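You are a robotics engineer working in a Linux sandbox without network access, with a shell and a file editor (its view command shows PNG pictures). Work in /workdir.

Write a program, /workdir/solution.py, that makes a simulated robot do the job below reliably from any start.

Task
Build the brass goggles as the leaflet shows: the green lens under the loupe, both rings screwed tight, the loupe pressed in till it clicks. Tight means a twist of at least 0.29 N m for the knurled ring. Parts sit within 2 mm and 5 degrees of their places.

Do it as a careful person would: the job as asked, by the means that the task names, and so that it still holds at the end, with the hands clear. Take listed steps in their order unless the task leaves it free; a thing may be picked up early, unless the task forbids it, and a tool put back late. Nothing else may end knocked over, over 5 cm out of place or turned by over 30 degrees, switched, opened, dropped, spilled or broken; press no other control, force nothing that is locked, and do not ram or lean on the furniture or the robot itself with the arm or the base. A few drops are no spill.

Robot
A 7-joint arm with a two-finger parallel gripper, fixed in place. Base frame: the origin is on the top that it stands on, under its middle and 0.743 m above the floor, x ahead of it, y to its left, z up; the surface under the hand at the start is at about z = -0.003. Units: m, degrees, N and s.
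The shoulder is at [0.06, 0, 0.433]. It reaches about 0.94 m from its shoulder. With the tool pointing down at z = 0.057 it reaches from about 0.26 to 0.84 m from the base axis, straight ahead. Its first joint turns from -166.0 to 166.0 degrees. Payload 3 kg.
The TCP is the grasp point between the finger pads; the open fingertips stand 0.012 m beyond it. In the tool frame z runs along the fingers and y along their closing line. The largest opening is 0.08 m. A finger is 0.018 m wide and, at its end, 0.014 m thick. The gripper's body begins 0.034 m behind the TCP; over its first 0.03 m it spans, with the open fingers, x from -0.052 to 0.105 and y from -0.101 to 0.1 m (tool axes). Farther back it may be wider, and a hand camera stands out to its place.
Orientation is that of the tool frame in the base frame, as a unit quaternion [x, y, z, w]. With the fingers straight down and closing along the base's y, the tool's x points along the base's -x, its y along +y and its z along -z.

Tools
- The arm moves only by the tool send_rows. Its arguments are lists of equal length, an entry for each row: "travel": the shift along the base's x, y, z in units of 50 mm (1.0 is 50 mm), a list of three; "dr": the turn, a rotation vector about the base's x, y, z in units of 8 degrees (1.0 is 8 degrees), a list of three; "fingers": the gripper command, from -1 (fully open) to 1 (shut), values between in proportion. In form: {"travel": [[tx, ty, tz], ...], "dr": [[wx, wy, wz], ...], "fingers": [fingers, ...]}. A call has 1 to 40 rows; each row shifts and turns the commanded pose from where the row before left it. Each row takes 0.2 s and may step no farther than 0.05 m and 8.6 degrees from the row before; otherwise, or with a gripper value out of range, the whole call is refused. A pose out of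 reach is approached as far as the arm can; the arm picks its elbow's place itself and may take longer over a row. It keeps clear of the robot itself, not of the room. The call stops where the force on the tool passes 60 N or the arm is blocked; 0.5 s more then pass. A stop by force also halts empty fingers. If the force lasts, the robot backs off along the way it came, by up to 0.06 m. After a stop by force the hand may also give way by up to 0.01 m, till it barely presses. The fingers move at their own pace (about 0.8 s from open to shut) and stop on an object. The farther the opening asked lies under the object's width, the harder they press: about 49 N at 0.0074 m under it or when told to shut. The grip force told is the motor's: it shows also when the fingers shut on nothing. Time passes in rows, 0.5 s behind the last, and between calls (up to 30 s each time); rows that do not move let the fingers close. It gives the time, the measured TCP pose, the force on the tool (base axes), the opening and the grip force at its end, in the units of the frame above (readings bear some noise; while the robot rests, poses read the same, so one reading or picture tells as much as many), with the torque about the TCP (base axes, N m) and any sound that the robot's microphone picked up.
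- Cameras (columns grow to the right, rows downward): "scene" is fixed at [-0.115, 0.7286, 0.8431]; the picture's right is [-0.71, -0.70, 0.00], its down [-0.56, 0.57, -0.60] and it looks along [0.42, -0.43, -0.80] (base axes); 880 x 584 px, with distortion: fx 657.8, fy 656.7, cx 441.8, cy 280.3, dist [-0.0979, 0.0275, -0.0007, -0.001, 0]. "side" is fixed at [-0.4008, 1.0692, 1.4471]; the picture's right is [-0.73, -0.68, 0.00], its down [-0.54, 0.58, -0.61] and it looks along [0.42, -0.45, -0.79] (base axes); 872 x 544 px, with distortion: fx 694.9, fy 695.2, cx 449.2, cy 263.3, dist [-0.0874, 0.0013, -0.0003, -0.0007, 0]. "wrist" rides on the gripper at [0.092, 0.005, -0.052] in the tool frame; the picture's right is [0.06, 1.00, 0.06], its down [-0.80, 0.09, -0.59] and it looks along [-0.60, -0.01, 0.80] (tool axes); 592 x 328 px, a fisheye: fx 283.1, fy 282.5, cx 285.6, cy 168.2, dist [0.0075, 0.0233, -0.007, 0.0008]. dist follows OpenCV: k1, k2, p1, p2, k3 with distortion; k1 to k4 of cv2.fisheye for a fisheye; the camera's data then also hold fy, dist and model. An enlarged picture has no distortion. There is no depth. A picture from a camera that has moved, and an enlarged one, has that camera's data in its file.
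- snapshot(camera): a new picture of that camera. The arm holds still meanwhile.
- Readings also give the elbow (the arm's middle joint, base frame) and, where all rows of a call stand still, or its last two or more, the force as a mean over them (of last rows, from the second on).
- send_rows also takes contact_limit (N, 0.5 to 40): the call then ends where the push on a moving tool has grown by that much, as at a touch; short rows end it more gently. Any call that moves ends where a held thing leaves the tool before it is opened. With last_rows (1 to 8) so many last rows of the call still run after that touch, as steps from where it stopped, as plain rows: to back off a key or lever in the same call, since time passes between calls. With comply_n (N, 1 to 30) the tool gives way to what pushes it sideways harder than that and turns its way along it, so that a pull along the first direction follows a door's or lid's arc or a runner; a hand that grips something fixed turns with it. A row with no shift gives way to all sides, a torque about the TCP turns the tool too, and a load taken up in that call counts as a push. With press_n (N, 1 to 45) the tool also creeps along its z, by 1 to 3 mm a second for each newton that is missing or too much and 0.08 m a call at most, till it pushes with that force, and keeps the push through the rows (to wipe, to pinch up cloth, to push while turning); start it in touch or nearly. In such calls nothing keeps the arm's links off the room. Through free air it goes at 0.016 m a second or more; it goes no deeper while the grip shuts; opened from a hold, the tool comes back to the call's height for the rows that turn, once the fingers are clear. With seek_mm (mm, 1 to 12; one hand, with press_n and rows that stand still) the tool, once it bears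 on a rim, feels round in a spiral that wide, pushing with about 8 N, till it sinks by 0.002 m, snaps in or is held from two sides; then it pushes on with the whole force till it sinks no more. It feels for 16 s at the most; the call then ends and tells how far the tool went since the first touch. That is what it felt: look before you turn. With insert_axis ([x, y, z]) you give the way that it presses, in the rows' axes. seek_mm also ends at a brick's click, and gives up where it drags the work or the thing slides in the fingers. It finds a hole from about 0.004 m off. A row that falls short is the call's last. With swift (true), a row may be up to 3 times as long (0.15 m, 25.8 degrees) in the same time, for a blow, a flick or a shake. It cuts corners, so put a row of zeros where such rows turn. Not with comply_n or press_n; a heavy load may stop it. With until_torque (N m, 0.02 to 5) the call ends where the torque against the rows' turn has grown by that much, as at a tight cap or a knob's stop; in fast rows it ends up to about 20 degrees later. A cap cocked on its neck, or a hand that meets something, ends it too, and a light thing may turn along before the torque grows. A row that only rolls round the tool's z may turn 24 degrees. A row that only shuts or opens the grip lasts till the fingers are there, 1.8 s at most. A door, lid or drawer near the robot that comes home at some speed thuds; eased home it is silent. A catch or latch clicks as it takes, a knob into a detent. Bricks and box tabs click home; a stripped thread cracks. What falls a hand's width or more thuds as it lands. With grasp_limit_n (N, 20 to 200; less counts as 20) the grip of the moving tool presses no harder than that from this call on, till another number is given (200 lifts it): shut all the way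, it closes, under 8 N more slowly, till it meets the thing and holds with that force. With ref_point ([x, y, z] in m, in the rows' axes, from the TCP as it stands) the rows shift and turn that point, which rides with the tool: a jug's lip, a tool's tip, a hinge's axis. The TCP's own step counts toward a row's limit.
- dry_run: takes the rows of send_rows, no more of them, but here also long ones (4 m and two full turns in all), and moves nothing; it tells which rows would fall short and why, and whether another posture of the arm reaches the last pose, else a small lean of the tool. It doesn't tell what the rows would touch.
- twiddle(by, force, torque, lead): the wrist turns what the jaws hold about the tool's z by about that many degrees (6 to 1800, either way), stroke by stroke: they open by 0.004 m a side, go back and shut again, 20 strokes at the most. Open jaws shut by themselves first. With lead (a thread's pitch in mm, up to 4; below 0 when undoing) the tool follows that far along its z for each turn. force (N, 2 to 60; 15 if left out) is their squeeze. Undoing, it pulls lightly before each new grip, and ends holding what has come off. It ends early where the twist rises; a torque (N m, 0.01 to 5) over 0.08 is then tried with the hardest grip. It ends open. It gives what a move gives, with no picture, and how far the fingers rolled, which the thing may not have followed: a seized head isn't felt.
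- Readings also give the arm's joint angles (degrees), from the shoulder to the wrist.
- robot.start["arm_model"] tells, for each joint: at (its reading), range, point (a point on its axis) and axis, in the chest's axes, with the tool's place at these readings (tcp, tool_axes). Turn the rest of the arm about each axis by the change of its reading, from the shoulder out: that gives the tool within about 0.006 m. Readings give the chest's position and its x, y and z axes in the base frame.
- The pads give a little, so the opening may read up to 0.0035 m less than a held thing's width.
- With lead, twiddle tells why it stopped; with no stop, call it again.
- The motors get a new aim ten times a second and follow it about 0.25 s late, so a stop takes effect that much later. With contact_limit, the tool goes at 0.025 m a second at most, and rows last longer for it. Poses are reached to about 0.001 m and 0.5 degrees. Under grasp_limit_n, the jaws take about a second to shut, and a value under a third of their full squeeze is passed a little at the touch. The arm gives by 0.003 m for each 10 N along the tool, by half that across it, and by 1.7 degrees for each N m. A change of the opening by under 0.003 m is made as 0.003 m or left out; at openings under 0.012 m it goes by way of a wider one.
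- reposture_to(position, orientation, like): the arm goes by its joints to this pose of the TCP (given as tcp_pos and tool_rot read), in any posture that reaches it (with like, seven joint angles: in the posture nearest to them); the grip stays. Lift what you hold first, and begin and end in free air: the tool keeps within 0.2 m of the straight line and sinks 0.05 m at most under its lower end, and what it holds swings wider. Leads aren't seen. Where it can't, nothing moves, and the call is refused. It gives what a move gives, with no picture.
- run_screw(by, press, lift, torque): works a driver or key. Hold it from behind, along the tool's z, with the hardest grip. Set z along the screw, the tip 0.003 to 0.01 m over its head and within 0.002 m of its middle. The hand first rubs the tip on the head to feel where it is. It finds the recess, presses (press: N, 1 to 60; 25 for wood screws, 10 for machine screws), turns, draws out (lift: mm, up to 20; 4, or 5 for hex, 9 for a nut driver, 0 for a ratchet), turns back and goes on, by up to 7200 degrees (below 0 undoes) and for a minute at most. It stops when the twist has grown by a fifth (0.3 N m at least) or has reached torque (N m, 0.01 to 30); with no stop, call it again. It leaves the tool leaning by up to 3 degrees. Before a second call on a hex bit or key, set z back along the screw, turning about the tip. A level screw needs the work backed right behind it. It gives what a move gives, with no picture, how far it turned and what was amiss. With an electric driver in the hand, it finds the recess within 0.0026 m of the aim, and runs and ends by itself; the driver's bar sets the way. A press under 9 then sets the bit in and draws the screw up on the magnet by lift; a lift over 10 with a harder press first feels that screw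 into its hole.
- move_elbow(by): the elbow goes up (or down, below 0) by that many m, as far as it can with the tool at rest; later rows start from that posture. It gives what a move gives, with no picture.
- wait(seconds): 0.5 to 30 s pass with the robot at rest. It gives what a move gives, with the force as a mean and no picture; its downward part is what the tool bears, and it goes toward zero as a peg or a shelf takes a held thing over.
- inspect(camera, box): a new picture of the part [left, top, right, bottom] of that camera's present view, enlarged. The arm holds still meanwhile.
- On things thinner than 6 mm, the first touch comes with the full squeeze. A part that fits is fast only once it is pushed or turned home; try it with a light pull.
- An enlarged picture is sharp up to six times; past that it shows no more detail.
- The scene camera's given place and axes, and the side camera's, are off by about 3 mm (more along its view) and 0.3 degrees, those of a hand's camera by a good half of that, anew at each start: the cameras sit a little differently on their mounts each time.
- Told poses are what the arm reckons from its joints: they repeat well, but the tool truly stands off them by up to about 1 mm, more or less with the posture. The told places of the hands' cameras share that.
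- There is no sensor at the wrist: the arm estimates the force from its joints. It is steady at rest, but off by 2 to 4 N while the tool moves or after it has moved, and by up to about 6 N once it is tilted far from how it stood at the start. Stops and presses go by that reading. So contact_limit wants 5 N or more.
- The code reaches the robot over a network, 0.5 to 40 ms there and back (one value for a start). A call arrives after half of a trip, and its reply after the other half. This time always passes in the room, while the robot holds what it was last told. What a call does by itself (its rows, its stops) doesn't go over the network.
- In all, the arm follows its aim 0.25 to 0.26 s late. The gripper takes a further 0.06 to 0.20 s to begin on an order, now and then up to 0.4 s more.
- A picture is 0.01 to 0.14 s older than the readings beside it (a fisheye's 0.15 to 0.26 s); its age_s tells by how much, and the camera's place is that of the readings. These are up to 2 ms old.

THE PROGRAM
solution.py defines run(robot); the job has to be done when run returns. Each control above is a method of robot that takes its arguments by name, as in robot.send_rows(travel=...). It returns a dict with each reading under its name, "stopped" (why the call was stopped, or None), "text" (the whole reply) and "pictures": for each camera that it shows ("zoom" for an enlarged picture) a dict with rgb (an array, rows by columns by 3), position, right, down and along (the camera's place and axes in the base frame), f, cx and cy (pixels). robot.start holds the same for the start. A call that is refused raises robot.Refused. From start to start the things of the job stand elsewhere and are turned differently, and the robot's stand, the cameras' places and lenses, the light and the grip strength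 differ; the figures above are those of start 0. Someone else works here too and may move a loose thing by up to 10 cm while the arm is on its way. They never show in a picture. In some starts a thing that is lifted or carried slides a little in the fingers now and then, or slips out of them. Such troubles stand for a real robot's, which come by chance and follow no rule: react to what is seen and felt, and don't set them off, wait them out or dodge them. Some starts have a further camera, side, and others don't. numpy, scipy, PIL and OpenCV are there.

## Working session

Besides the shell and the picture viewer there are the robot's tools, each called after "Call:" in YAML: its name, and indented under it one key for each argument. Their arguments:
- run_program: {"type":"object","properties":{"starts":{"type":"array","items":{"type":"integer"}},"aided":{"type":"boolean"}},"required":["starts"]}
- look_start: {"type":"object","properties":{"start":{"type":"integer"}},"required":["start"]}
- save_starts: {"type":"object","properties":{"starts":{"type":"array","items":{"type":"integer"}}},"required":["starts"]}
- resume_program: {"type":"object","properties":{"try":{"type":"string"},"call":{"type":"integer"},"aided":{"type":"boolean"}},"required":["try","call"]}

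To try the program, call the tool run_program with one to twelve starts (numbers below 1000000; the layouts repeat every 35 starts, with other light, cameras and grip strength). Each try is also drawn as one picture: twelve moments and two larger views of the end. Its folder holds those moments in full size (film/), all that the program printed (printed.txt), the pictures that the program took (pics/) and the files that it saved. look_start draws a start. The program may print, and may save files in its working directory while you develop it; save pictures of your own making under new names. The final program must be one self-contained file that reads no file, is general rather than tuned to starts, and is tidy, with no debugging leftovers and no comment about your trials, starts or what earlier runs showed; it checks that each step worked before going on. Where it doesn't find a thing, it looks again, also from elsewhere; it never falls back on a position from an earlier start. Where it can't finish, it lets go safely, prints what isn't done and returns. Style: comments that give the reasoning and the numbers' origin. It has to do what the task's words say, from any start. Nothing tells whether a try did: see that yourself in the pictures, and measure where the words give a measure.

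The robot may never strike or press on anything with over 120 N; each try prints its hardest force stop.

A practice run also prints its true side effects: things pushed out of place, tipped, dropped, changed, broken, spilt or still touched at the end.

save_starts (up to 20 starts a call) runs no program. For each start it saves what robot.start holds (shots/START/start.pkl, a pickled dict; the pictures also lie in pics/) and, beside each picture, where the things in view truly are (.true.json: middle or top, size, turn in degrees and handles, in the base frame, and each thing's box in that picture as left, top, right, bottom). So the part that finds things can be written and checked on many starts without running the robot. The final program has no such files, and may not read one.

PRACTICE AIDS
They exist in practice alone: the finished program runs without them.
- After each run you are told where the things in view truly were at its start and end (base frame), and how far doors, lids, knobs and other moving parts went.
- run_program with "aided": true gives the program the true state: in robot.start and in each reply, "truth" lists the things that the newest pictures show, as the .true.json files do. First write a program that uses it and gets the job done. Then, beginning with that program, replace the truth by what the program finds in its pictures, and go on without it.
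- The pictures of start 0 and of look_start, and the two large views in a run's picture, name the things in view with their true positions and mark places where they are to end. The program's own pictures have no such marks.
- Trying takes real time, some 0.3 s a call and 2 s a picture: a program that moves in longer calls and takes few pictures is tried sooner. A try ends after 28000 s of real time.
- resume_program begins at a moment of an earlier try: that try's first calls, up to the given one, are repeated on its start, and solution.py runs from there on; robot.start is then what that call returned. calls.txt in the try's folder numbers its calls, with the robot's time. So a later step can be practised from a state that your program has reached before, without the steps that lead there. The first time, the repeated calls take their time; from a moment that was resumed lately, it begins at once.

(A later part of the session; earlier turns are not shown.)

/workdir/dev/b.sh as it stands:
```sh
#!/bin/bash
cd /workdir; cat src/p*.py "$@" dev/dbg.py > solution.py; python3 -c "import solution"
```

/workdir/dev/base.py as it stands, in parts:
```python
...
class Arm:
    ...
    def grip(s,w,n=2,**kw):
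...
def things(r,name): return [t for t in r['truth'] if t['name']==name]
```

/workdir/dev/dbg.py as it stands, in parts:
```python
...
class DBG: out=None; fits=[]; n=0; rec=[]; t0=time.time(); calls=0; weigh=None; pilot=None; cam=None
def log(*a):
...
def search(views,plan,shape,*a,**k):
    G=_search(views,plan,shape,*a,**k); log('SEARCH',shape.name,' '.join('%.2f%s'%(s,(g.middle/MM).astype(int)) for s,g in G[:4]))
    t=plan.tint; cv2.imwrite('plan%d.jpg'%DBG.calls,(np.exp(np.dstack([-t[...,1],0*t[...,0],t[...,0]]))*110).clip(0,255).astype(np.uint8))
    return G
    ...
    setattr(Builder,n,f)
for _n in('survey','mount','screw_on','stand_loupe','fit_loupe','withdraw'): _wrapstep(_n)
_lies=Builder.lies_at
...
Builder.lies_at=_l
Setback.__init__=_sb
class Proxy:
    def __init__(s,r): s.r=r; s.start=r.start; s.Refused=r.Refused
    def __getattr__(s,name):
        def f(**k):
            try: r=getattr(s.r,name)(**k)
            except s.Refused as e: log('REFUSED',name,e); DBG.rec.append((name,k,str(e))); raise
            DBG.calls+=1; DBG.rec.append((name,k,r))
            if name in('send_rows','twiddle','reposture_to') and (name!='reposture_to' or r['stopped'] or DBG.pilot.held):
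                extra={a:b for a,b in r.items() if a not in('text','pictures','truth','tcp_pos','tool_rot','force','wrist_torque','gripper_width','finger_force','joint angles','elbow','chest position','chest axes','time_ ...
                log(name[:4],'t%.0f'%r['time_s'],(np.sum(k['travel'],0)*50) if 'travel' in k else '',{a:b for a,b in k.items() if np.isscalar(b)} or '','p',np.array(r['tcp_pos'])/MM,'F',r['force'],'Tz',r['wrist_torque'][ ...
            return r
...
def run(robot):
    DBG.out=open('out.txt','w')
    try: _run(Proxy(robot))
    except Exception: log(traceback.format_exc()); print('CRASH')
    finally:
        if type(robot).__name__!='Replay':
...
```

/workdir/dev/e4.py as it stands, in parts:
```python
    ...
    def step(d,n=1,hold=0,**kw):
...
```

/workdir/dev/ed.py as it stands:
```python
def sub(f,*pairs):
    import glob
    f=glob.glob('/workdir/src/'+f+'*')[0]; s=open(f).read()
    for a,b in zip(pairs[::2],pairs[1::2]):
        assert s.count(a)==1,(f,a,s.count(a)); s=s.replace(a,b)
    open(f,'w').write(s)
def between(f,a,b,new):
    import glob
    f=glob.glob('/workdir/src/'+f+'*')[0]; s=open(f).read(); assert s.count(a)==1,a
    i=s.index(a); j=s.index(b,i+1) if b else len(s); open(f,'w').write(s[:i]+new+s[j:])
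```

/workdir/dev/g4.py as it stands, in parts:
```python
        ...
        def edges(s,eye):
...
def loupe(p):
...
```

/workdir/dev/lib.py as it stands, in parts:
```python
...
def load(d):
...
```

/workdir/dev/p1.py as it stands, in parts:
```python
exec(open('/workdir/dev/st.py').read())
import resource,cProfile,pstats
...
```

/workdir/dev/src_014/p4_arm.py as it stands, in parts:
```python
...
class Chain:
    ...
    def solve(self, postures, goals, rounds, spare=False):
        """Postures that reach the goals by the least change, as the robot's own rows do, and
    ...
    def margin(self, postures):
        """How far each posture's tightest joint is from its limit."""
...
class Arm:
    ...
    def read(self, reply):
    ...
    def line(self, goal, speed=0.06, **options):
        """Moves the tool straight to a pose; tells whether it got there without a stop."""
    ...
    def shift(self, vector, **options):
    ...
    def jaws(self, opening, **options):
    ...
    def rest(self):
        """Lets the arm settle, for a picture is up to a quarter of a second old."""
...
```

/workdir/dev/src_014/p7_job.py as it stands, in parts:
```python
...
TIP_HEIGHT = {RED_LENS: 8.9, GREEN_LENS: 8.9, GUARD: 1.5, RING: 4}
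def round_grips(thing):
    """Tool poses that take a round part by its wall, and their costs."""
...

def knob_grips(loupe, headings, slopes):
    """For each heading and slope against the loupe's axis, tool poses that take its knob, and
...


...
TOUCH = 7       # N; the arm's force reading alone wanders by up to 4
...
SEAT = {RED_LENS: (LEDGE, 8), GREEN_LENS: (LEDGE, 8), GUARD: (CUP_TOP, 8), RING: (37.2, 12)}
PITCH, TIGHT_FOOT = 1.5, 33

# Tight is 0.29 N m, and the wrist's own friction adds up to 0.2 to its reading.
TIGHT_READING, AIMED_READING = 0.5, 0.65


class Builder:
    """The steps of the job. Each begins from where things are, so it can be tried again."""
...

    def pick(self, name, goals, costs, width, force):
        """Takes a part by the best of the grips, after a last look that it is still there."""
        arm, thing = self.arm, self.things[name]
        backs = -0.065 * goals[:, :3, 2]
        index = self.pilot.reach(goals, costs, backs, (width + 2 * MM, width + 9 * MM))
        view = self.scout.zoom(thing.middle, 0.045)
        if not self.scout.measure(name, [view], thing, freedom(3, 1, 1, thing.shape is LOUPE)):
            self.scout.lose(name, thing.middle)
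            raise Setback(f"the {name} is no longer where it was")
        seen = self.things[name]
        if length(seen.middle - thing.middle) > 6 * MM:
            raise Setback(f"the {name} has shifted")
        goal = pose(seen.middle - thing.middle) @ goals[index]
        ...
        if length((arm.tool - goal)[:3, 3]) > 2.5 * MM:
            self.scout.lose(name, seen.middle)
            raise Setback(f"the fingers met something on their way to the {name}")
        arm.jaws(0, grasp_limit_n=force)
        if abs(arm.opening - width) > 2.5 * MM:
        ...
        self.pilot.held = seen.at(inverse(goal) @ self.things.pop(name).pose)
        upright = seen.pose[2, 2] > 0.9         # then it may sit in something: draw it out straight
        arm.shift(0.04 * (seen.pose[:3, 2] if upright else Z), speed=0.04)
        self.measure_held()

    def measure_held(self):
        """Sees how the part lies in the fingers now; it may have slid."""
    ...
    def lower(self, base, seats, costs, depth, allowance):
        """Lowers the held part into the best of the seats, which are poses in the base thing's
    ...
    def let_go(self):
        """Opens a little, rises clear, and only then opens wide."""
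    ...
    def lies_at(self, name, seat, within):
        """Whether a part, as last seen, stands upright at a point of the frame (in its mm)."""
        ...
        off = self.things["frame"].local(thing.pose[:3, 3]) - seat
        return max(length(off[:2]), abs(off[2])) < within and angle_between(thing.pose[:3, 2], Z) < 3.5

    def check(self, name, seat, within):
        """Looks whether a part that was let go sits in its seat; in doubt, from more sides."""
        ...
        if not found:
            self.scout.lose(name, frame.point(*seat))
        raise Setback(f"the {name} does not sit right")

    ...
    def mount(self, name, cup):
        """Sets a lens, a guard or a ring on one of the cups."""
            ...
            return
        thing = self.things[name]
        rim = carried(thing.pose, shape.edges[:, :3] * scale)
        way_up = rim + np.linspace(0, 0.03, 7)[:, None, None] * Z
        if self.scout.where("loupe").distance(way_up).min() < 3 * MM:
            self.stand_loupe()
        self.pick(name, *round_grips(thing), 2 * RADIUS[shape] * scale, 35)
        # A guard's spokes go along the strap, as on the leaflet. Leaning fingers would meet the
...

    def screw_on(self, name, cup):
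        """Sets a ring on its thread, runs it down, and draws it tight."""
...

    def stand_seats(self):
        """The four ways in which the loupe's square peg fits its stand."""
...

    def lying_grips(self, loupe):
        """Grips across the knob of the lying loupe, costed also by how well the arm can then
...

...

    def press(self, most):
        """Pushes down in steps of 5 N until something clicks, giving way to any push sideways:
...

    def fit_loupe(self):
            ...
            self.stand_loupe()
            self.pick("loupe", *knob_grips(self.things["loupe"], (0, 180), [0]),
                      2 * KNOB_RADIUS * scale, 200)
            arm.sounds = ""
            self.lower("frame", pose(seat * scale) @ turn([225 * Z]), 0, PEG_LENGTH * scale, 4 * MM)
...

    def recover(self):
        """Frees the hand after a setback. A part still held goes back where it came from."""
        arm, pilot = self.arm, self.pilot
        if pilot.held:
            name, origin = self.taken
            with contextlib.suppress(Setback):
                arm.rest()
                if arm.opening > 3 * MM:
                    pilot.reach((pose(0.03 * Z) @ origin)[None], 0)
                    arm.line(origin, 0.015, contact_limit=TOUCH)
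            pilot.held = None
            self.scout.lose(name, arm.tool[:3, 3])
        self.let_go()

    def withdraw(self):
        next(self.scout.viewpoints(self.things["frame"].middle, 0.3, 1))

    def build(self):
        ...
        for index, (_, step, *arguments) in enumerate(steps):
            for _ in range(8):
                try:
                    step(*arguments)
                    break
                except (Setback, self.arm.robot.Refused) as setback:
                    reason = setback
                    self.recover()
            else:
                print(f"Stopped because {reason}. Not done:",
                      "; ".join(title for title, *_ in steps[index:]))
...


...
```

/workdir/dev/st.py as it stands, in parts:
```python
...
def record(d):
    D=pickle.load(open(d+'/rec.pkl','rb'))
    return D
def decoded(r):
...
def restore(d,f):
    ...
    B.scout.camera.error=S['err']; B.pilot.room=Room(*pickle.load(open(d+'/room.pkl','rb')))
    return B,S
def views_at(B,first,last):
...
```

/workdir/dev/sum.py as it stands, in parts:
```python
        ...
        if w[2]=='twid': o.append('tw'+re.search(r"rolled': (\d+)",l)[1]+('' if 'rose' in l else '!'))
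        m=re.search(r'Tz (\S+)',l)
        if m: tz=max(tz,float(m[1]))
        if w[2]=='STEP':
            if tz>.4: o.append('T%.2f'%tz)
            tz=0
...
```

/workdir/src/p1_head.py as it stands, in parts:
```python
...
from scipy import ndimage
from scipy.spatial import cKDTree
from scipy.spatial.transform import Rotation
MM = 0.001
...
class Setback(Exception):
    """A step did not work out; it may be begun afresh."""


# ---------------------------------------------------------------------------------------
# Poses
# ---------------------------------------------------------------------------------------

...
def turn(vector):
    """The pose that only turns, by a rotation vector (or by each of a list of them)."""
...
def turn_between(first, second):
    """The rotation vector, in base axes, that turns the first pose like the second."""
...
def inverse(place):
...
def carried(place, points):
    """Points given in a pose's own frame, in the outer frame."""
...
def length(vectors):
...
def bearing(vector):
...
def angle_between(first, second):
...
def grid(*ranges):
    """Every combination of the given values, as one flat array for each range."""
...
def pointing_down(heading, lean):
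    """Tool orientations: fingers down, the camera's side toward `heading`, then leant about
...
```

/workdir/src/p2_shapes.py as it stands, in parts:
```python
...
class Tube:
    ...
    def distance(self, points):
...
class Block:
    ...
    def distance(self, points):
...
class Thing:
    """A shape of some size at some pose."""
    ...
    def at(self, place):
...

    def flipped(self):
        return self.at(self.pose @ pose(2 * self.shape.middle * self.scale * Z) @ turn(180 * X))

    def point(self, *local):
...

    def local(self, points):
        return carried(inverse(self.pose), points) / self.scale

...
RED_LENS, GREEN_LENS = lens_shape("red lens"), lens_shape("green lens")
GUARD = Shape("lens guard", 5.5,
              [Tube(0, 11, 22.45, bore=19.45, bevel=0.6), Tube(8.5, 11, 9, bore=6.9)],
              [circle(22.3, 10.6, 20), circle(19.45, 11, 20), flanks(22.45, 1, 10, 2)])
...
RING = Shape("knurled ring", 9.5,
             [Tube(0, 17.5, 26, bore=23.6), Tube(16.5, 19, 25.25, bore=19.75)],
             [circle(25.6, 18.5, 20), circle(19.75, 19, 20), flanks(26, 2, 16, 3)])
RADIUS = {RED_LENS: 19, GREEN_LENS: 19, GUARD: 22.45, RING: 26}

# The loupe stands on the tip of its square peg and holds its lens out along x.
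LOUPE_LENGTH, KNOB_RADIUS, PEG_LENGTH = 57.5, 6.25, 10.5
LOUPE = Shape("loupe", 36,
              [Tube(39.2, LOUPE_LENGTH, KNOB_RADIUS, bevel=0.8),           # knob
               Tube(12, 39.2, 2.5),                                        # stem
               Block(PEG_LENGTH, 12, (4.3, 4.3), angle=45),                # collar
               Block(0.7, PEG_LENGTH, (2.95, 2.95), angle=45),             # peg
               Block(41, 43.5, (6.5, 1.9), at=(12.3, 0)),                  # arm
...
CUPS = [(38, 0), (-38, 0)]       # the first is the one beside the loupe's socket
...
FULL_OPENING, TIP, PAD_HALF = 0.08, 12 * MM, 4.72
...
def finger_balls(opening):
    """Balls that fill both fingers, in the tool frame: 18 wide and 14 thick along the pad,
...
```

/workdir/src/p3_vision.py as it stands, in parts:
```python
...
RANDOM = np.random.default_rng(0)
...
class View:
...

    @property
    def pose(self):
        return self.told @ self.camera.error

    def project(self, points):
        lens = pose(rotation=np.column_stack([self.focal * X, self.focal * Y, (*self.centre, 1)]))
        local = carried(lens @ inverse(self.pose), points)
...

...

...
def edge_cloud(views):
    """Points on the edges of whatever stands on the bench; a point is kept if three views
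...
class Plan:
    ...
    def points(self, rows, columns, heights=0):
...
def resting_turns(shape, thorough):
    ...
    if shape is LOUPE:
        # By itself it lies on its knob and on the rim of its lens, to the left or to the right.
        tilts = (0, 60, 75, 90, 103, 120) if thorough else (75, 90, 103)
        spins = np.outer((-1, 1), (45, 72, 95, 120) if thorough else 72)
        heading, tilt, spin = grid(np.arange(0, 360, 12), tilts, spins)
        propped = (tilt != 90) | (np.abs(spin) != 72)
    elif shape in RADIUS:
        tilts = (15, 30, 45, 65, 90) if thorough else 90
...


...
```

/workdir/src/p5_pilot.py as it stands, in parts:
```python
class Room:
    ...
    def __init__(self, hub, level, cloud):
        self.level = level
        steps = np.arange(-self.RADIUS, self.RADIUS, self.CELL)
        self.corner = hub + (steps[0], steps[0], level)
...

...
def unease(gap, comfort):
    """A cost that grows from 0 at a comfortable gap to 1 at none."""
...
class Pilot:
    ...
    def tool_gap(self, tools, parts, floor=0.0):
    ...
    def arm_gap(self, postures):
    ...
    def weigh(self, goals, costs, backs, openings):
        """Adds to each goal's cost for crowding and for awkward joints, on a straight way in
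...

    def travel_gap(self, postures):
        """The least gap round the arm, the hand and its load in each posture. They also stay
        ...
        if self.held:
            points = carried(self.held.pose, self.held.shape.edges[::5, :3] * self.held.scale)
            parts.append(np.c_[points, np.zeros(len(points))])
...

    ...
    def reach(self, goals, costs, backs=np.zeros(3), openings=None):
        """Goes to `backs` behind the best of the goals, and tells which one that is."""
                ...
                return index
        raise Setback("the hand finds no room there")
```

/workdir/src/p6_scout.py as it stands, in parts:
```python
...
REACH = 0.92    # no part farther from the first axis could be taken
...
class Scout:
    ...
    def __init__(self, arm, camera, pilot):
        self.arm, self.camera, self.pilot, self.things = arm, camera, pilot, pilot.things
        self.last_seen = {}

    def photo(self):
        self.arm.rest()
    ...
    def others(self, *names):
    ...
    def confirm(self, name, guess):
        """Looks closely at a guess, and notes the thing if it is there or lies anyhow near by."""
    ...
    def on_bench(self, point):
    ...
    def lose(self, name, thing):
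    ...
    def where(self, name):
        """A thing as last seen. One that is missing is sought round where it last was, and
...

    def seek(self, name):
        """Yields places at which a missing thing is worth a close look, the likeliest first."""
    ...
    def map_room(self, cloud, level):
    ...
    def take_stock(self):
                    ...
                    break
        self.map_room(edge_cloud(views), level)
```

```bash
cd /workdir && sed -i 's/ in RADIUS/ in ROUND/g' src/p*.py && cat > /tmp/e.py <<'E'
exec(open('dev/ed.py').read())
sub('p1','''    """A step did not work out; it may be begun afresh."""
''','''    """A step did not work out; it may be begun afresh."""


class NoRoom(Setback):
    """The arm can get to none of the poses offered."""
''')
sub('p2','RADIUS = {RED_LENS: 19, GREEN_LENS: 19, GUARD: 22.45, RING: 26}','ROUND = (RED_LENS, GREEN_LENS, GUARD, RING)',
'LOUPE_LENGTH, KNOB_RADIUS, PEG_LENGTH = 57.5, 6.25, 10.5','''# By itself it lies on its knob and on the rim of its lens, which is rolled to either side.
LOUPE_LENGTH, KNOB_RADIUS, PEG_LENGTH, LOUPE_ROLL = 57.5, 6.25, 10.5, 72''',
'''    def flipped(self):''','''    @property
    def width(self):
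        """Across a part's first solid, which is the one that the fingers take."""
        return 2 * self.shape.solids[0].figures[2] * self.scale

    def flipped(self):''',
'''    def local(self, points):''','''    def points(self):
        return carried(self.pose, self.shape.edges[:, :3] * self.scale)

    def local(self, points):''')
sub('p3','''        # By itself it lies on its knob and on the rim of its lens, to the left or to the right.
''','','(45, 72, 95, 120) if thorough else 72','(45, LOUPE_ROLL, 95, 120) if thorough else LOUPE_ROLL','np.abs(spin) != 72','np.abs(spin) != LOUPE_ROLL')
sub('p5','raise Setback("the hand finds no room there")','raise NoRoom("the hand finds no room there")',
'carried(self.held.pose, self.held.shape.edges[::5, :3] * self.held.scale)','self.held.points()[::5]',
'''        self.level = level
''','''        self.level, self.marks = level, cKDTree(cloud[:, :2])
''',
'''    def travel_gap(self, postures):''','''    def roll_room(self, goals, postures):
        """How far the tool can roll either way from each goal, up to 85 degrees."""
        room = np.full(len(goals), 85)
        for way in (-1, 1):
            rolled = postures
            for roll in range(5, 90, 10):
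                tools = goals @ turn(way * roll * Z)
                rolled, reached = self.chain.solve(rolled, tools, 6)
                gaps = np.minimum(self.tool_gap(tools, self.hand), self.arm_gap(rolled))
                free = reached & (self.chain.margin(rolled) > 3) & (gaps > 5 * MM)
                room = np.where(free, room, room.clip(0, max(roll - 10, 0)))
        return room

    def travel_gap(self, postures):''')
sub('p1','from scipy.spatial import cKDTree','from scipy.spatial import Delaunay, cKDTree')
sub('p6','if guess.shape in ROUND and score > 0.65:','if guess.shape in ROUND and guess.tilt < 5 and score > 0.7:',
'''        self.last_seen = {}
''','''        self.last_seen = {}
        self.bench = None       # the part of the bench that is known to bear things
''',
'''        self.map_room(edge_cloud(views), level)
''','''        self.map_room(edge_cloud(views), level)
        self.bench = Delaunay(np.vstack([self.pilot.hub, *map(Thing.points, self.others())])[:, :2])

    def clear_spots(self):
        """Some spots on the bench with nothing near, at an easy distance; and their costs."""
        steps = np.arange(-REACH, REACH, 0.03)
        spots = self.on_bench(self.pilot.hub) + np.column_stack(grid(steps, steps, 0))
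        spots = spots[self.bench.find_simplex(spots[:, :2]) >= 0]
        gaps = np.min([self.pilot.room.marks.query(spots[:, :2])[0]]
                      + [thing.distance(spots) for thing in self.others()], 0)
        costs = 15 * unease(gaps, 0.12) + ((length(spots - self.pilot.hub) - 0.48) / 0.15) ** 2
        best = costs.argsort()[:12]
        return spots[best], costs[best]
''')
between('p7','def knob_grips','# ---','''def wall_grips(thing, headings, slopes):
    """Tool poses that close across a round part or the loupe's knob, at each heading and slope
    against its axis; and their costs, least where it lies deepest between the pads."""
    low, high = thing.shape.solids[0].figures[:2]
    axis = np.outer(np.linspace(low + 0.5, high - 0.5, 12), Z) * thing.scale
    heading, slope, x, z = grid(headings, slopes, np.arange(-9, 10, 1.5), np.arange(0, 16, 0.75))
    goals = (pose(axis.mean(0)) @ pointing_down(heading, slope)
             @ pose(-np.c_[x, 0 * x, z] * MM))
    axis = carried(inverse(goals), axis)
    inside = np.minimum(9 * MM - np.abs(axis[..., 0]), TIP - axis[..., 2])
    hold = (inside / (5 * MM)).clip(0, 1).mean(1)
    return thing.pose @ goals, np.where(hold > 0.1, 1.5 / (hold + 0.01), np.inf)


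def rests(held, tilt):
    """The two poses over the origin in which the hand can lay a part down at some tilt."""
    if held.shape is LOUPE:
        spins = (-LOUPE_ROLL, LOUPE_ROLL)
    else:
        spins = (-90, 90) - bearing(held.pose[1, :3])       # the closing line lies level
    places = turn(-tilt * Y) @ turn(np.outer(spins, Z)) @ pose(-held.shape.middle * held.scale * Z)
    return np.array([pose(-held.at(place).points()[:, 2].min() * Z) @ place for place in places])


def lowest(tools, parts):
    """How low some balls on the tool come at each of its poses."""
    return (tools[..., 2, :3] @ parts[:, :3].T + tools[..., 2, 3:] - parts[:, 3]).min(-1)


def turning_grips(pilot, thing, tilt, height=0.0):
    """Grips by which a part, however it lies, can be set down with its axis at some tilt,
    `height` over the bench. For each direction of the fingers the deepest with room is kept."""
    fingers = np.vstack([finger_balls(thing.width + more * MM) for more in (2, 9)])
    fingers = fingers[fingers[:, 2] > -15 * MM] + (0, 0, 0, MM)
    parts = np.vstack([fingers, pilot.hand + (0, 0, 0, 3 * MM)])
    flat = not 20 < thing.tilt < 160
    rolls = range(0, 180, 15) if flat else (0, -12, 12, -24, 24)
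    grips, prices = [thing.pose], [np.inf]
    for side, lean in itertools.product((-1, 1), range(-63, 64, 3)):
        upward = wall_grips(thing.at(pose()), 90 + 90 * side, side * (thing.tilt + lean))
        for roll in rolls:
            local, costs = turn((bearing(thing.pose[2, :3]) + roll) * Z) @ upward[0], upward[1]
            laid = rests(thing.at(inverse(local[0])), tilt)[:, None] @ local
            fits = (np.isfinite(costs) & (lowest(laid, parts).max(0) > -height)
                    & (lowest(thing.pose @ local, parts) > pilot.room.level))
            fits[fits] = pilot.tool_gap(thing.pose @ local[fits], fingers) > 0
            if fits.any():
                grips.append(thing.pose @ local[fits][costs[fits].argmin()])
                prices.append(costs[fits].min())
    return np.array(grips), np.array(prices)


''')
sub('p7','''PITCH, TIGHT_FOOT = 1.5, 33

# Tight is 0.29 N m, and the wrist's own friction adds up to 0.2 to its reading.
TIGHT_READING, AIMED_READING = 0.5, 0.65
''','''PITCH, TIGHT_FOOT = 1.5, 32.5

# In N m. Tight is 0.29; the reading is noisy by 0.05, and the wrist's friction adds up to 0.25.
SNUG_TWIST, TIGHT_TWIST, AMPLE_TWIST = 0.2, 0.35, 0.65
''','def pick(self, name, goals, costs, width, force):','def pick(self, name, goals, costs):',
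'''        backs = -0.065 * goals[:, :3, 2]
''','''        width, backs = thing.width, -0.065 * goals[:, :3, 2]
''','self.scout.lose(name, thing.middle)','self.scout.lose(name, thing)',
'''        if length(seen.middle - thing.middle) > 6 * MM:
''','''        if length(seen.middle - thing.middle) > 6 * MM or abs(seen.tilt - thing.tilt) > 5:
''','''            self.scout.lose(name, seen.middle)
            raise Setback(f"the fingers met''','''            self.scout.lose(name, seen)
            raise Setback(f"the fingers met''',
'''arm.jaws(0, grasp_limit_n=force)''','''arm.jaws(0, grasp_limit_n=200 if thing.shape is LOUPE else 35)''',
'self.scout.lose(name, seen.middle)','self.scout.lose(name, seen)',
'''        upright = seen.pose[2, 2] > 0.9         # then it may sit in something: draw it out straight
        arm.shift(0.04 * (seen.pose[:3, 2] if upright else Z), speed=0.04)
        self.measure_held()
''','''        # An upright part may sit in something, so it is drawn out along its axis.
        arm.shift(0.04 * (seen.pose[:3, 2] if seen.tilt < 20 else Z), speed=0.04)
        self.measure_held()

    def take(self, name, grips_for):
        """Picks a part; one that lies so that no grip has room is first laid out better."""
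        for _ in range(4):
            with contextlib.suppress(NoRoom):
                return self.pick(name, *grips_for(self.scout.where(name)))
            self.lay_out(name)
        raise Setback(f"the {name} does not come to lie right")

    def lay_out(self, name):
        """Moves a part to a clear spot, and turns it as near upright as the hand can. That is
        by a quarter turn at most, so one that is upside down goes by way of its edge."""
        thing = self.scout.where(name)
        for tilt in (90,) if thing.shape is LOUPE else (0, 90, 97, 180):
            with contextlib.suppress(NoRoom):
                self.pick(name, *turning_grips(self.pilot, thing, tilt))
                break
        else:
            raise Setback(f"the hand cannot get at the {name}")
        spots, costs = self.scout.clear_spots()
        spot, heading, way = grid(range(len(spots)), np.arange(0, 360, 20), (0, 1))
        places = pose(spots[spot]) @ turn(np.outer(heading, Z)) @ rests(self.pilot.held, tilt)[way]
        # A little chance keeps a part from being laid down in the same awkward way twice.
        self.lower("frame", inverse(self.things["frame"].pose) @ places,
                   costs[spot] + 2 * RANDOM.random(len(spot)), 0, 3 * MM)
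        self.let_go()
        self.scout.look_again(name)
''','angle_between(thing.pose[:3, 2], Z) < 3.5','thing.tilt < 3.5',
'self.scout.lose(name, frame.point(*seat))','self.scout.lose(name, self.things[name])',
'''        thing = self.things[name]
        rim = carried(thing.pose, shape.edges[:, :3] * scale)
        way_up = rim + np.linspace(0, 0.03, 7)[:, None, None] * Z
''','''        way_up = self.things[name].points() + np.linspace(0, 0.03, 7)[:, None, None] * Z
''','self.pick(name, *round_grips(thing), 2 * RADIUS[shape] * scale, 35)','self.take(name, round_grips)')
between('p7','    def screw_on(','    def stand_seats','''    def tighten(self, opening):
        """Turns the ring on in small steps with the hardest grip; its seat stiffens by only
        0.05 N m a degree. Tells the twist reached, over what the wrist reads when let go."""
        arm, twist = self.arm, 0
        arm.jaws(0, grasp_limit_n=200)
        for _ in range(15):
            arm.line(arm.aim @ turn(2 * Z))
            twist = max(twist, arm.torque[2])
            if twist > AMPLE_TWIST + 0.05:
                break
        arm.jaws(opening)
        return twist - arm.torque[2]

    def screw_down(self, ring, first, stroke, opening):
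        """Turns a ring clockwise, stroke by stroke from the first pose, and tells whether it
        got tight. A light grip runs it down, so that it cannot be driven hard into its seat."""
        arm, rolled, snug, before = self.arm, 0, False, 0
        fall = max(self.things["frame"].local(ring.pose[:3, 3])[2] - TIGHT_FOOT, 0)

        def sunk(angle):
            return pose(-min(PITCH * angle / 360, fall) * ring.scale * Z) @ first

        while rolled < 5 * 360:
            arm.line(sunk(rolled))
            if snug:
                twist = self.tighten(opening)
                # Where the pads slide short of an ample twist, two tight turns are the proof.
                if twist > AMPLE_TWIST - 0.1 or min(twist, before) > TIGHT_TWIST:
                    return True
                snug, before = twist > SNUG_TWIST, twist
            else:
                arm.jaws(0, grasp_limit_n=20)
                if abs(arm.opening - ring.width) > 2.5 * MM:
                    return False
                free = arm.line(sunk(rolled + stroke) @ turn(stroke * Z), until_torque=0.35)
                snug = not free or arm.torque[2] > SNUG_TWIST or rolled > 3 * 360
                arm.jaws(opening)
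            rolled += max(length(turn_between(first, arm.tool)), 10)
        return False

    def screw_on(self, name, cup):
        """Sets a ring on its thread, runs it down, and draws it tight."""
        arm, pilot, tight = self.arm, self.pilot, np.r_[CUPS[cup], TIGHT_FOOT]
        if not self.lies_at(name, tight + 2 * Z, 4.2):          # not on its thread yet
            self.mount(name, cup)
        frame, ring = self.things["frame"], self.things[name]
        # The gap between the rings is 24 mm, so the 14 mm fingers may open only a little.
        opening = ring.width + 5 * MM
        centre = np.r_[frame.point(*tight)[:2], ring.point(0, 0, TIP_HEIGHT[RING])[2] + TIP]
        goals = pose(centre) @ pointing_down(np.arange(0, 360, 10), 0)
        room = pilot.roll_room(goals, pilot.weigh(goals, 0, 0.04 * Z, [opening])[1])
        index = pilot.reach(goals, np.where(room > 10, 500 / (room + 1), np.inf), 0.04 * Z, [opening])
        arm.jaws(opening + 2 * MM)
        if not arm.line(goals[index], 0.02, contact_limit=TOUCH):
            self.scout.lose(name, ring)
            raise Setback(f"the fingers met something on their way to the {name}")
        arm.jaws(opening)
        done = self.screw_down(ring, goals[index] @ turn(-room[index] * Z), 2 * room[index], opening)
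        self.let_go()
        self.things[name] = ring.at(pose(frame.point(*tight)))
        self.check(name, tight, 1.5)
        if not done:
            raise Setback(f"the {name} is not tight")

''')
between('p7','    def lying_grips','    def press','''    def standing_grips(self, loupe):
        """Grips on the lying loupe, costed also by how well the arm can then set it upright."""
        seats = self.stand_seats()
        grips, costs = turning_grips(self.pilot, loupe, 0, seats[0, 2, 3])
        stood = self.things["stand"].pose @ seats @ inverse(loupe.pose)
        return grips, np.min([self.pilot.weigh(change @ grips, costs, 0.033 * Z, [loupe.width])[0]
                              for change in stood], 0)

    def stand_loupe(self):
        """The loupe lies on its side, but must be held from above to go into the frame; its
        stand holds it upright while the hand changes its grip."""
        if self.scout.where("loupe").tilt > 25:
            self.take("loupe", self.standing_grips)
            self.lower("stand", self.stand_seats(), 0, PEG_LENGTH * self.pilot.held.scale, 3 * MM)
            self.let_go()
            if self.scout.look_again("loupe").tilt > 25:
                raise Setback("the loupe does not stand in its stand")

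''')
sub('p7','''            self.pick("loupe", *knob_grips(self.things["loupe"], (0, 180), [0]),
                      2 * KNOB_RADIUS * scale, 200)
''','''            self.pick("loupe", *wall_grips(self.things["loupe"], (0, 180), 0))
''')
between('p7','    def recover','    def withdraw','''    def recover(self):
        """Frees the hand after a setback. A part still held goes back where it came from."""
        arm, pilot, held = self.arm, self.pilot, self.pilot.held
        arm.rest()
        if held:
            name, origin = self.taken
            with contextlib.suppress(Setback):
                if arm.opening > held.width - 3 * MM:
                    pilot.reach((pose(0.03 * Z) @ origin)[None], 0)
                    arm.line(origin, 0.015, contact_limit=TOUCH)
            pilot.held = None
            self.scout.lose(name, held.at(arm.tool @ held.pose))
        with contextlib.suppress(Setback):
            self.let_go()

''')
sub('p7','''            for _ in range(8):
                try:
                    step(*arguments)
                    break
                except (Setback, self.arm.robot.Refused) as setback:
                    reason = setback
                    self.recover()
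            else:
                print(f"Stopped because {reason}. Not done:",''','''            reasons = []
            while len(reasons) < 10 and max(map(reasons.count, reasons), default=0) < 4:
                try:
                    step(*arguments)
                    break
                except (Setback, self.arm.robot.Refused) as setback:
                    reasons.append(str(setback))
                    self.recover()
            else:
                print(f"Stopped because {reasons[-1]}. Not done:",''')
sub('p6','''    def seek(self, name):''','''    def look_again(self, name):
        """Where a thing that was just let go has come to lie."""
        if not self.confirm(name, self.things[name]):
            self.lose(name, self.things[name])
        return self.where(name)

    def seek(self, name):''')
s=open('dev/dbg.py').read()
s=s.replace("    t=plan.tint; cv2","    t=getattr(plan,'tint',None)\n    if t is not None: cv2")
s=s.replace("DBG.calls+=1; DBG.rec.append((name,k,r))","DBG.calls+=1; pickle.dump((name,k,dict(r,pictures={a:dict(p,rgb=cv2.imencode('.png',p['rgb'])[1]) for a,p in (r.get('pictures') or {}).items()})),DBG.rec); DBG.rec.flush()")
s=s.replace("DBG.rec.append((name,k,str(e)))","pickle.dump((name,k,str(e)),DBG.rec)")
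s=s[:s.index("    finally:")]+"    log('END rss',__import__('resource').getrusage(0).ru_maxrss//1024,'cpu %d'%time.process_time())\n"
s=s.replace("    DBG.out=open('out.txt','w')","    DBG.out=open('out.txt','w'); DBG.rec=open('rec.pkl','wb'); pickle.dump(dict(start=robot.start,rec=[]),DBG.rec)")
s=s.replace("'fit_loupe','withdraw')","'fit_loupe','withdraw','lay_out')")
s=s.replace("(np.sum(k['travel'],0)*50) if 'travel' in k else ''","('%s r%.0f'%(np.sum(k['travel'],0)*50,np.sum(k['dr'],0)[2]*8)) if 'travel' in k else ''")
s=s.replace("Setback.__init__=_sb","""Setback.__init__=_sb
_ti=Builder.tighten
def _t(self,*a):
    r=_ti(self,*a); log('TWIST %.2f'%r); return r
Builder.tighten=_t""")
open('dev/dbg.py','w').write(s)
s=open('dev/st.py').read()
s=s.replace("""    D=pickle.load(open(d+'/rec.pkl','rb'))
""","""    f=open(d+'/rec.pkl','rb'); D=pickle.load(f)
    with contextlib.suppress(EOFError):
        while True: D['rec'].append(pickle.load(f))
""")
s=s.replace("    return B,S","    B.scout.bench=Delaunay(np.vstack([B.pilot.hub,*map(Thing.points,B.scout.others())])[:,:2])\n    return B,S")
open('dev/st.py','w').write(s)
s=open('dev/sum.py').read()
s=s.replace("        m=re.search(r'Tz","        if w[2]=='TWIST': o.append('T'+w[3])\n        if w[2]=='END': o.append('rss%s cpu%s'%(w[4],w[6]))\n        if w[2:4]==['STEP','lay_out']: o.append('LAY@'+w[1])\n        m=re.search(r'Tz").replace("if tz>.4: o.append('T%.2f'%tz)","if tz>.9: o.append('Tmax%.2f'%tz)")
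open('dev/sum.py','w').write(s)
E
python3 /tmp/e.py; cat > dev/t1.py <<'E'
exec(open('/workdir/dev/st.py').read())
B,S=restore('runs/014_start3','sb160.pkl'); P=B.pilot
def lean(g): return np.degrees(np.arctan2(g[...,2,0],-g[...,2,2]))
def show(tag,thing,g,c):
    w=P.weigh(g,c,-0.065*g[:,:3,2],(thing.width+2*MM,thing.width+9*MM))[0]
    print(tag,len(g),np.isfinite(c).sum(),'ok',np.isfinite(w).sum(),'best %.1f hold cost %.1f'%(w.min(),c[w.argmin()]),'leans',sorted(set(lean(g[np.isfinite(w)]).round().astype(int).tolist()))[:40],'%.1fs'%(time.time()-t))
L=B.things['loupe']
t=time.time(); show('stand',L,*B.standing_grips(L))
t=time.time(); show('lay',L,*turning_grips(P,L,90))
spots,c=B.scout.clear_spots(); print(spots[:3],c[:3])
for h in (0,90,180,270):
  for w in (0,1):
    B.things['loupe']=L2=L.at(pose(spots[0])@turn(h*Z)@rests(L,90)[w]); t=time.time(); show('stand%d'%h,L2,*B.standing_grips(L2))
B.things['loupe']=L
for sh in (RING,GUARD,RED_LENS):
  for t0,t1 in((180,0),(180,90),(180,97),(90,0)):
    T=Thing(sh,pose(),L.size); B.things['x']=T=T.at(pose(spots[0])@rests(T,t0)[0]); t=time.time(); show('%s %d>%d'%(sh.name,t0,t1),T,*turning_grips(P,T,t1))
E
python3 dev/t1.py
```

```text
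stand 7 5 ok 0 best inf hold cost inf leans [] 1.1s
lay 1 0 ok 0 best inf hold cost inf leans [] 0.8s
[[ 0.13   0.34  -0.009]
 [ 0.1    0.34  -0.009]
 [ 0.16   0.31  -0.009]] [0.861 0.938 1.675]
stand0 7 3 ok 3 best 11.9 hold cost 7.2 leans [-15, -12, -9] 1.1s
stand0 7 5 ok 5 best 12.3 hold cost 7.6 leans [-15, -12, -9, -6, -3] 1.1s
stand90 7 3 ok 0 best inf hold cost inf leans [] 1.0s
stand90 7 5 ok 0 best inf hold cost inf leans [] 1.0s
stand180 7 3 ok 3 best 11.8 hold cost 7.2 leans [-15, -12, -9] 1.1s
stand180 7 4 ok 4 best 12.2 hold cost 7.6 leans [-15, -12, -9, -6] 1.2s
stand270 7 3 ok 3 best 11.1 hold cost 7.2 leans [-15, -12, -9] 1.2s
stand270 7 5 ok 5 best 11.6 hold cost 7.6 leans [-15, -12, -9, -6, -3] 1.2s
knurled ring 180>0 1 0 ok 0 best inf hold cost inf leans [] 1.8s
knurled ring 180>90 265 264 ok 156 best 6.8 hold cost 2.6 leans [-36, -33, -30, -27, -24, -21, 48, 51, 54, 57, 60] 3.8s
knurled ring 180>97 409 408 ok 160 best 5.8 hold cost 1.9 leans [-30, -27, -24, -21, -18, -15, 42, 45, 48, 51, 54] 5.5s
knurled ring 90>0 35 34 ok 21 best 8.2 hold cost 2.2 leans [-42, -39, -36, -33, -30, 54, 57, 60, 63] 1.1s
lens guard 180>0 1 0 ok 0 best inf hold cost inf leans [] 1.9s
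lens guard 180>90 169 168 ok 95 best 8.9 hold cost 3.1 leans [-33, -30, -27, -24, 51, 54, 57] 2.5s
lens guard 180>97 289 288 ok 160 best 7.2 hold cost 2.9 leans [-33, -30, -27, -24, -21, -18, -15, 45, 48, 51, 54] 3.1s
lens guard 90>0 17 16 ok 13 best 9.5 hold cost 2.8 leans [-39, -36, -33, 57, 60, 63] 1.0s
red lens 180>0 1 0 ok 0 best inf hold cost inf leans [] 1.9s
red lens 180>90 169 168 ok 88 best 9.1 hold cost 2.3 leans [-36, -33, -30, -27, 51, 54, 57] 2.7s
red lens 180>97 289 288 ok 160 best 6.9 hold cost 3.0 leans [-33, -30, -27, -24, -21, -18, 45, 48, 51, 54, 57] 3.7s
red lens 90>0 24 23 ok 17 best 9.3 hold cost 2.2 leans [-39, -36, -33, -30, 54, 57, 60, 63] 1.0s
```

```bash
cd /workdir && sed -i 's/-15 \* MM\] + (0, 0, 0, MM)/-15 * MM] + (0, 0, 0, 0.8 * MM)/' src/p7_job.py && python3 dev/t1.py | head -13
```

```text
stand 7 5 ok 0 best inf hold cost inf leans [] 1.2s
lay 1 0 ok 0 best inf hold cost inf leans [] 0.9s
[[ 0.13   0.34  -0.009]
 [ 0.1    0.34  -0.009]
 [ 0.16   0.31  -0.009]] [0.861 0.938 1.675]
stand0 8 4 ok 4 best 11.9 hold cost 7.2 leans [-18, -15, -12, -9] 1.2s
stand0 8 6 ok 6 best 12.3 hold cost 7.6 leans [-18, -15, -12, -9, -6, -3] 1.3s
stand90 8 4 ok 0 best inf hold cost inf leans [] 1.1s
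stand90 8 6 ok 0 best inf hold cost inf leans [] 1.1s
stand180 8 4 ok 4 best 11.8 hold cost 7.2 leans [-18, -15, -12, -9] 1.2s
stand180 8 5 ok 5 best 12.2 hold cost 7.6 leans [-18, -15, -12, -9, -6] 1.2s
stand270 8 4 ok 4 best 11.1 hold cost 7.2 leans [-18, -15, -12, -9] 1.2s
stand270 8 6 ok 6 best 11.6 hold cost 7.6 leans [-18, -15, -12, -9, -6, -3] 1.2s
```

```bash
cd /workdir && cat > /tmp/t.py <<'E'
exec(open('/workdir/dev/st.py').read())
B,S=restore('runs/014_start3','sb160.pkl'); pilot=P=B.pilot
L=B.things['loupe']; spots,c=B.scout.clear_spots()
print(L.tilt,bearing(L.pose[2,:3]))
B.things['loupe']=thing=L.at(pose(spots[0])@rests(L,90)[0])
fingers = np.vstack([finger_balls(thing.width + more * MM) for more in (2, 9)])
fingers = fingers[fingers[:, 2] > -15 * MM] + (0, 0, 0, .8*MM)
for side in(-1,1):
  for lean in (-45,-24,-12,0,12):
    u,c=wall_grips(thing.at(pose()), 90 + 90 * side, side * (thing.tilt + lean)); g=thing.pose@turn(bearing(thing.pose[2,:3])*Z)@u
    a=lowest(g,fingers)>P.room.level; b=lowest(g,P.hand)>P.room.level+.003; d=P.tool_gap(g,fingers)>0
    print(side,lean,g[0,:3,2],np.isfinite(c).sum(),a.sum(),b.sum(),d.sum(),(a&b&d&np.isfinite(c)).sum(), c[a&b&d].min(initial=99))
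E
python3 /tmp/t.py
```

```text
100.76657679531677 81.97539865194429
-1 -45 [ 0.707 -0.    -0.707] 230 64 270 1 0 99.0
-1 -24 [ 0.407 -0.    -0.914] 212 99 286 10 0 99.0
-1 -12 [ 0.208 -0.    -0.978] 201 129 286 19 3 5.640785215577199
-1 0 [-0.  0. -1.] 203 156 286 24 10 3.551896656416768
-1 12 [-0.208  0.    -0.978] 201 129 286 0 0 99.0
1 -45 [ 0.707  0.    -0.707] 230 64 0 1 0 99.0
1 -24 [ 0.407  0.    -0.914] 212 99 286 10 0 99.0
1 -12 [ 0.208  0.    -0.978] 201 129 286 19 3 5.640785215577199
1 0 [-0.  0. -1.] 203 156 286 24 10 3.551896656416768
1 12 [-0.208  0.    -0.978] 201 129 286 0 0 99.0
```

```bash
cd /workdir && sed -i 's/np.arange(-9, 10, 1.5), np.arange(0, 16, 0.75))/np.arange(-12, 13), np.arange(0, 16, 0.6))/' src/p7_job.py && cat > /tmp/t.py <<'E'
exec(open('/workdir/dev/st.py').read())
B,S=restore('runs/014_start3','sb160.pkl'); pilot=P=B.pilot
thing=L=B.things['loupe']
print((L.points()[:,2].min()-P.room.level)/MM)
fingers = np.vstack([finger_balls(thing.width + more * MM) for more in (2, 9)])
fingers = fingers[fingers[:, 2] > -15 * MM] + (0, 0, 0, .8*MM)
for side in(-1,):
  for lean in (-36,-24,-18,-12,-6,0,6):
    u,c=wall_grips(thing.at(pose()), 90 + 90 * side, side * (thing.tilt + lean)); local=turn(bearing(thing.pose[2,:3])*Z)@u; g=thing.pose@local
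    a=lowest(g,fingers)>P.room.level; b=lowest(g,P.hand)>P.room.level+.003; d=P.tool_gap(g,fingers)>0
    laid = rests(thing.at(inverse(local[0])), 90)[:, None] @ local
    k=a&b&d&np.isfinite(c)
    print(side,lean,np.isfinite(c).sum(),a.sum(),b.sum(),d.sum(),k.sum(), c[a&b&d].min(initial=99),(lowest(laid,fingers).max(0)[k]/MM).max(initial=-9),(lowest(laid,P.hand).max(0)[k]/MM).max(initial=-9))
E
python3 /tmp/t.py; python3 dev/t1.py | head -7; for s in 2 7 12 25; do python3 - <<E
exec(open('/workdir/dev/lib.py').read())
import re
f=sorted(glob.glob('runs/014_start$s/st*.pkl'),key=lambda f:int(re.findall(r'\d+',f)[-1]))
if len(f)>1:
  t=pickle.load(open(f[1],'rb'))['things']['loupe'][1]; print($s,angle_between(t[:3,2],Z),bearing(t[2,:3]))
E
done
```

```text
0.43627786265221064
-1 -36 488 258 675 7 0 99.0 -9.0 -9.0
-1 -24 482 312 675 38 2 13.334475173907748 -2.7108449996977013 29.358454473933794
-1 -18 476 345 675 55 8 5.610235495080014 -1.6738782185805197 31.587317524453297
-1 -12 474 379 675 71 21 3.885644833621303 -0.6243049134997659 33.25345072830736
-1 -6 476 414 675 74 27 3.9051240774031712 -0.7883331925711189 32.796529637439775
-1 0 474 450 675 68 25 4.839792058231428 -1.2416399045977444 31.38664672433344
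-1 6 482 414 675 35 9 7.869856952199385 -1.9301384801482397 29.17316986177307
stand 7 5 ok 0 best inf hold cost inf leans [] 1.7s
lay 1 0 ok 0 best inf hold cost inf leans [] 1.3s
[[ 0.13   0.34  -0.009]
 [ 0.1    0.34  -0.009]
 [ 0.16   0.31  -0.009]] [0.861 0.938 1.675]
stand0 10 5 ok 5 best 11.6 hold cost 6.9 leans [-21, -18, -15, -12, -9] 1.8s
stand0 10 7 ok 7 best 12.0 hold cost 7.2 leans [-21, -18, -15, -12, -9, -6, -3] 2.0s
7 76.53278847389498 77.19896982609887
12 89.76125221603854 77.72375187907284
25 72.89742699075927 95.51668179570858
```

```bash
cd /workdir && sed -i 's/= 57.5, 6.25, 10.5, 72/= 57.5, 6.25, 10.5, 78/' src/p2_shapes.py && sed -i 's/(45, LOUPE_ROLL, 95, 120)/(52, LOUPE_ROLL, 100, 125)/' src/p3_vision.py && python3 dev/t1.py | head -13; dev/b.sh
```

```text
stand 7 5 ok 0 best inf hold cost inf leans [] 2.1s
lay 23 22 ok 10 best 12.9 hold cost 6.1 leans [-9, -6, -3, 0, 3, 6, 9] 1.9s
[[ 0.13   0.34  -0.009]
 [ 0.1    0.34  -0.009]
 [ 0.16   0.31  -0.009]] [0.861 0.938 1.675]
stand0 10 7 ok 7 best 10.8 hold cost 6.3 leans [-21, -18, -15, -12, -9, -6, -3] 1.9s
stand0 10 7 ok 7 best 11.6 hold cost 7.0 leans [-21, -18, -15, -12, -9, -6, -3] 2.2s
stand90 10 7 ok 0 best inf hold cost inf leans [] 2.0s
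stand90 10 7 ok 0 best inf hold cost inf leans [] 2.0s
stand180 10 7 ok 7 best 10.9 hold cost 6.3 leans [-21, -18, -15, -12, -9, -6, -3] 2.1s
stand180 10 7 ok 7 best 11.6 hold cost 7.1 leans [-21, -18, -15, -12, -9, -6, -3] 1.7s
stand270 10 7 ok 7 best 10.2 hold cost 6.3 leans [-21, -18, -15, -12, -9, -6, -3] 2.1s
stand270 10 7 ok 7 best 11.0 hold cost 7.0 leans [-21, -18, -15, -12, -9, -6, -3] 2.1s
```

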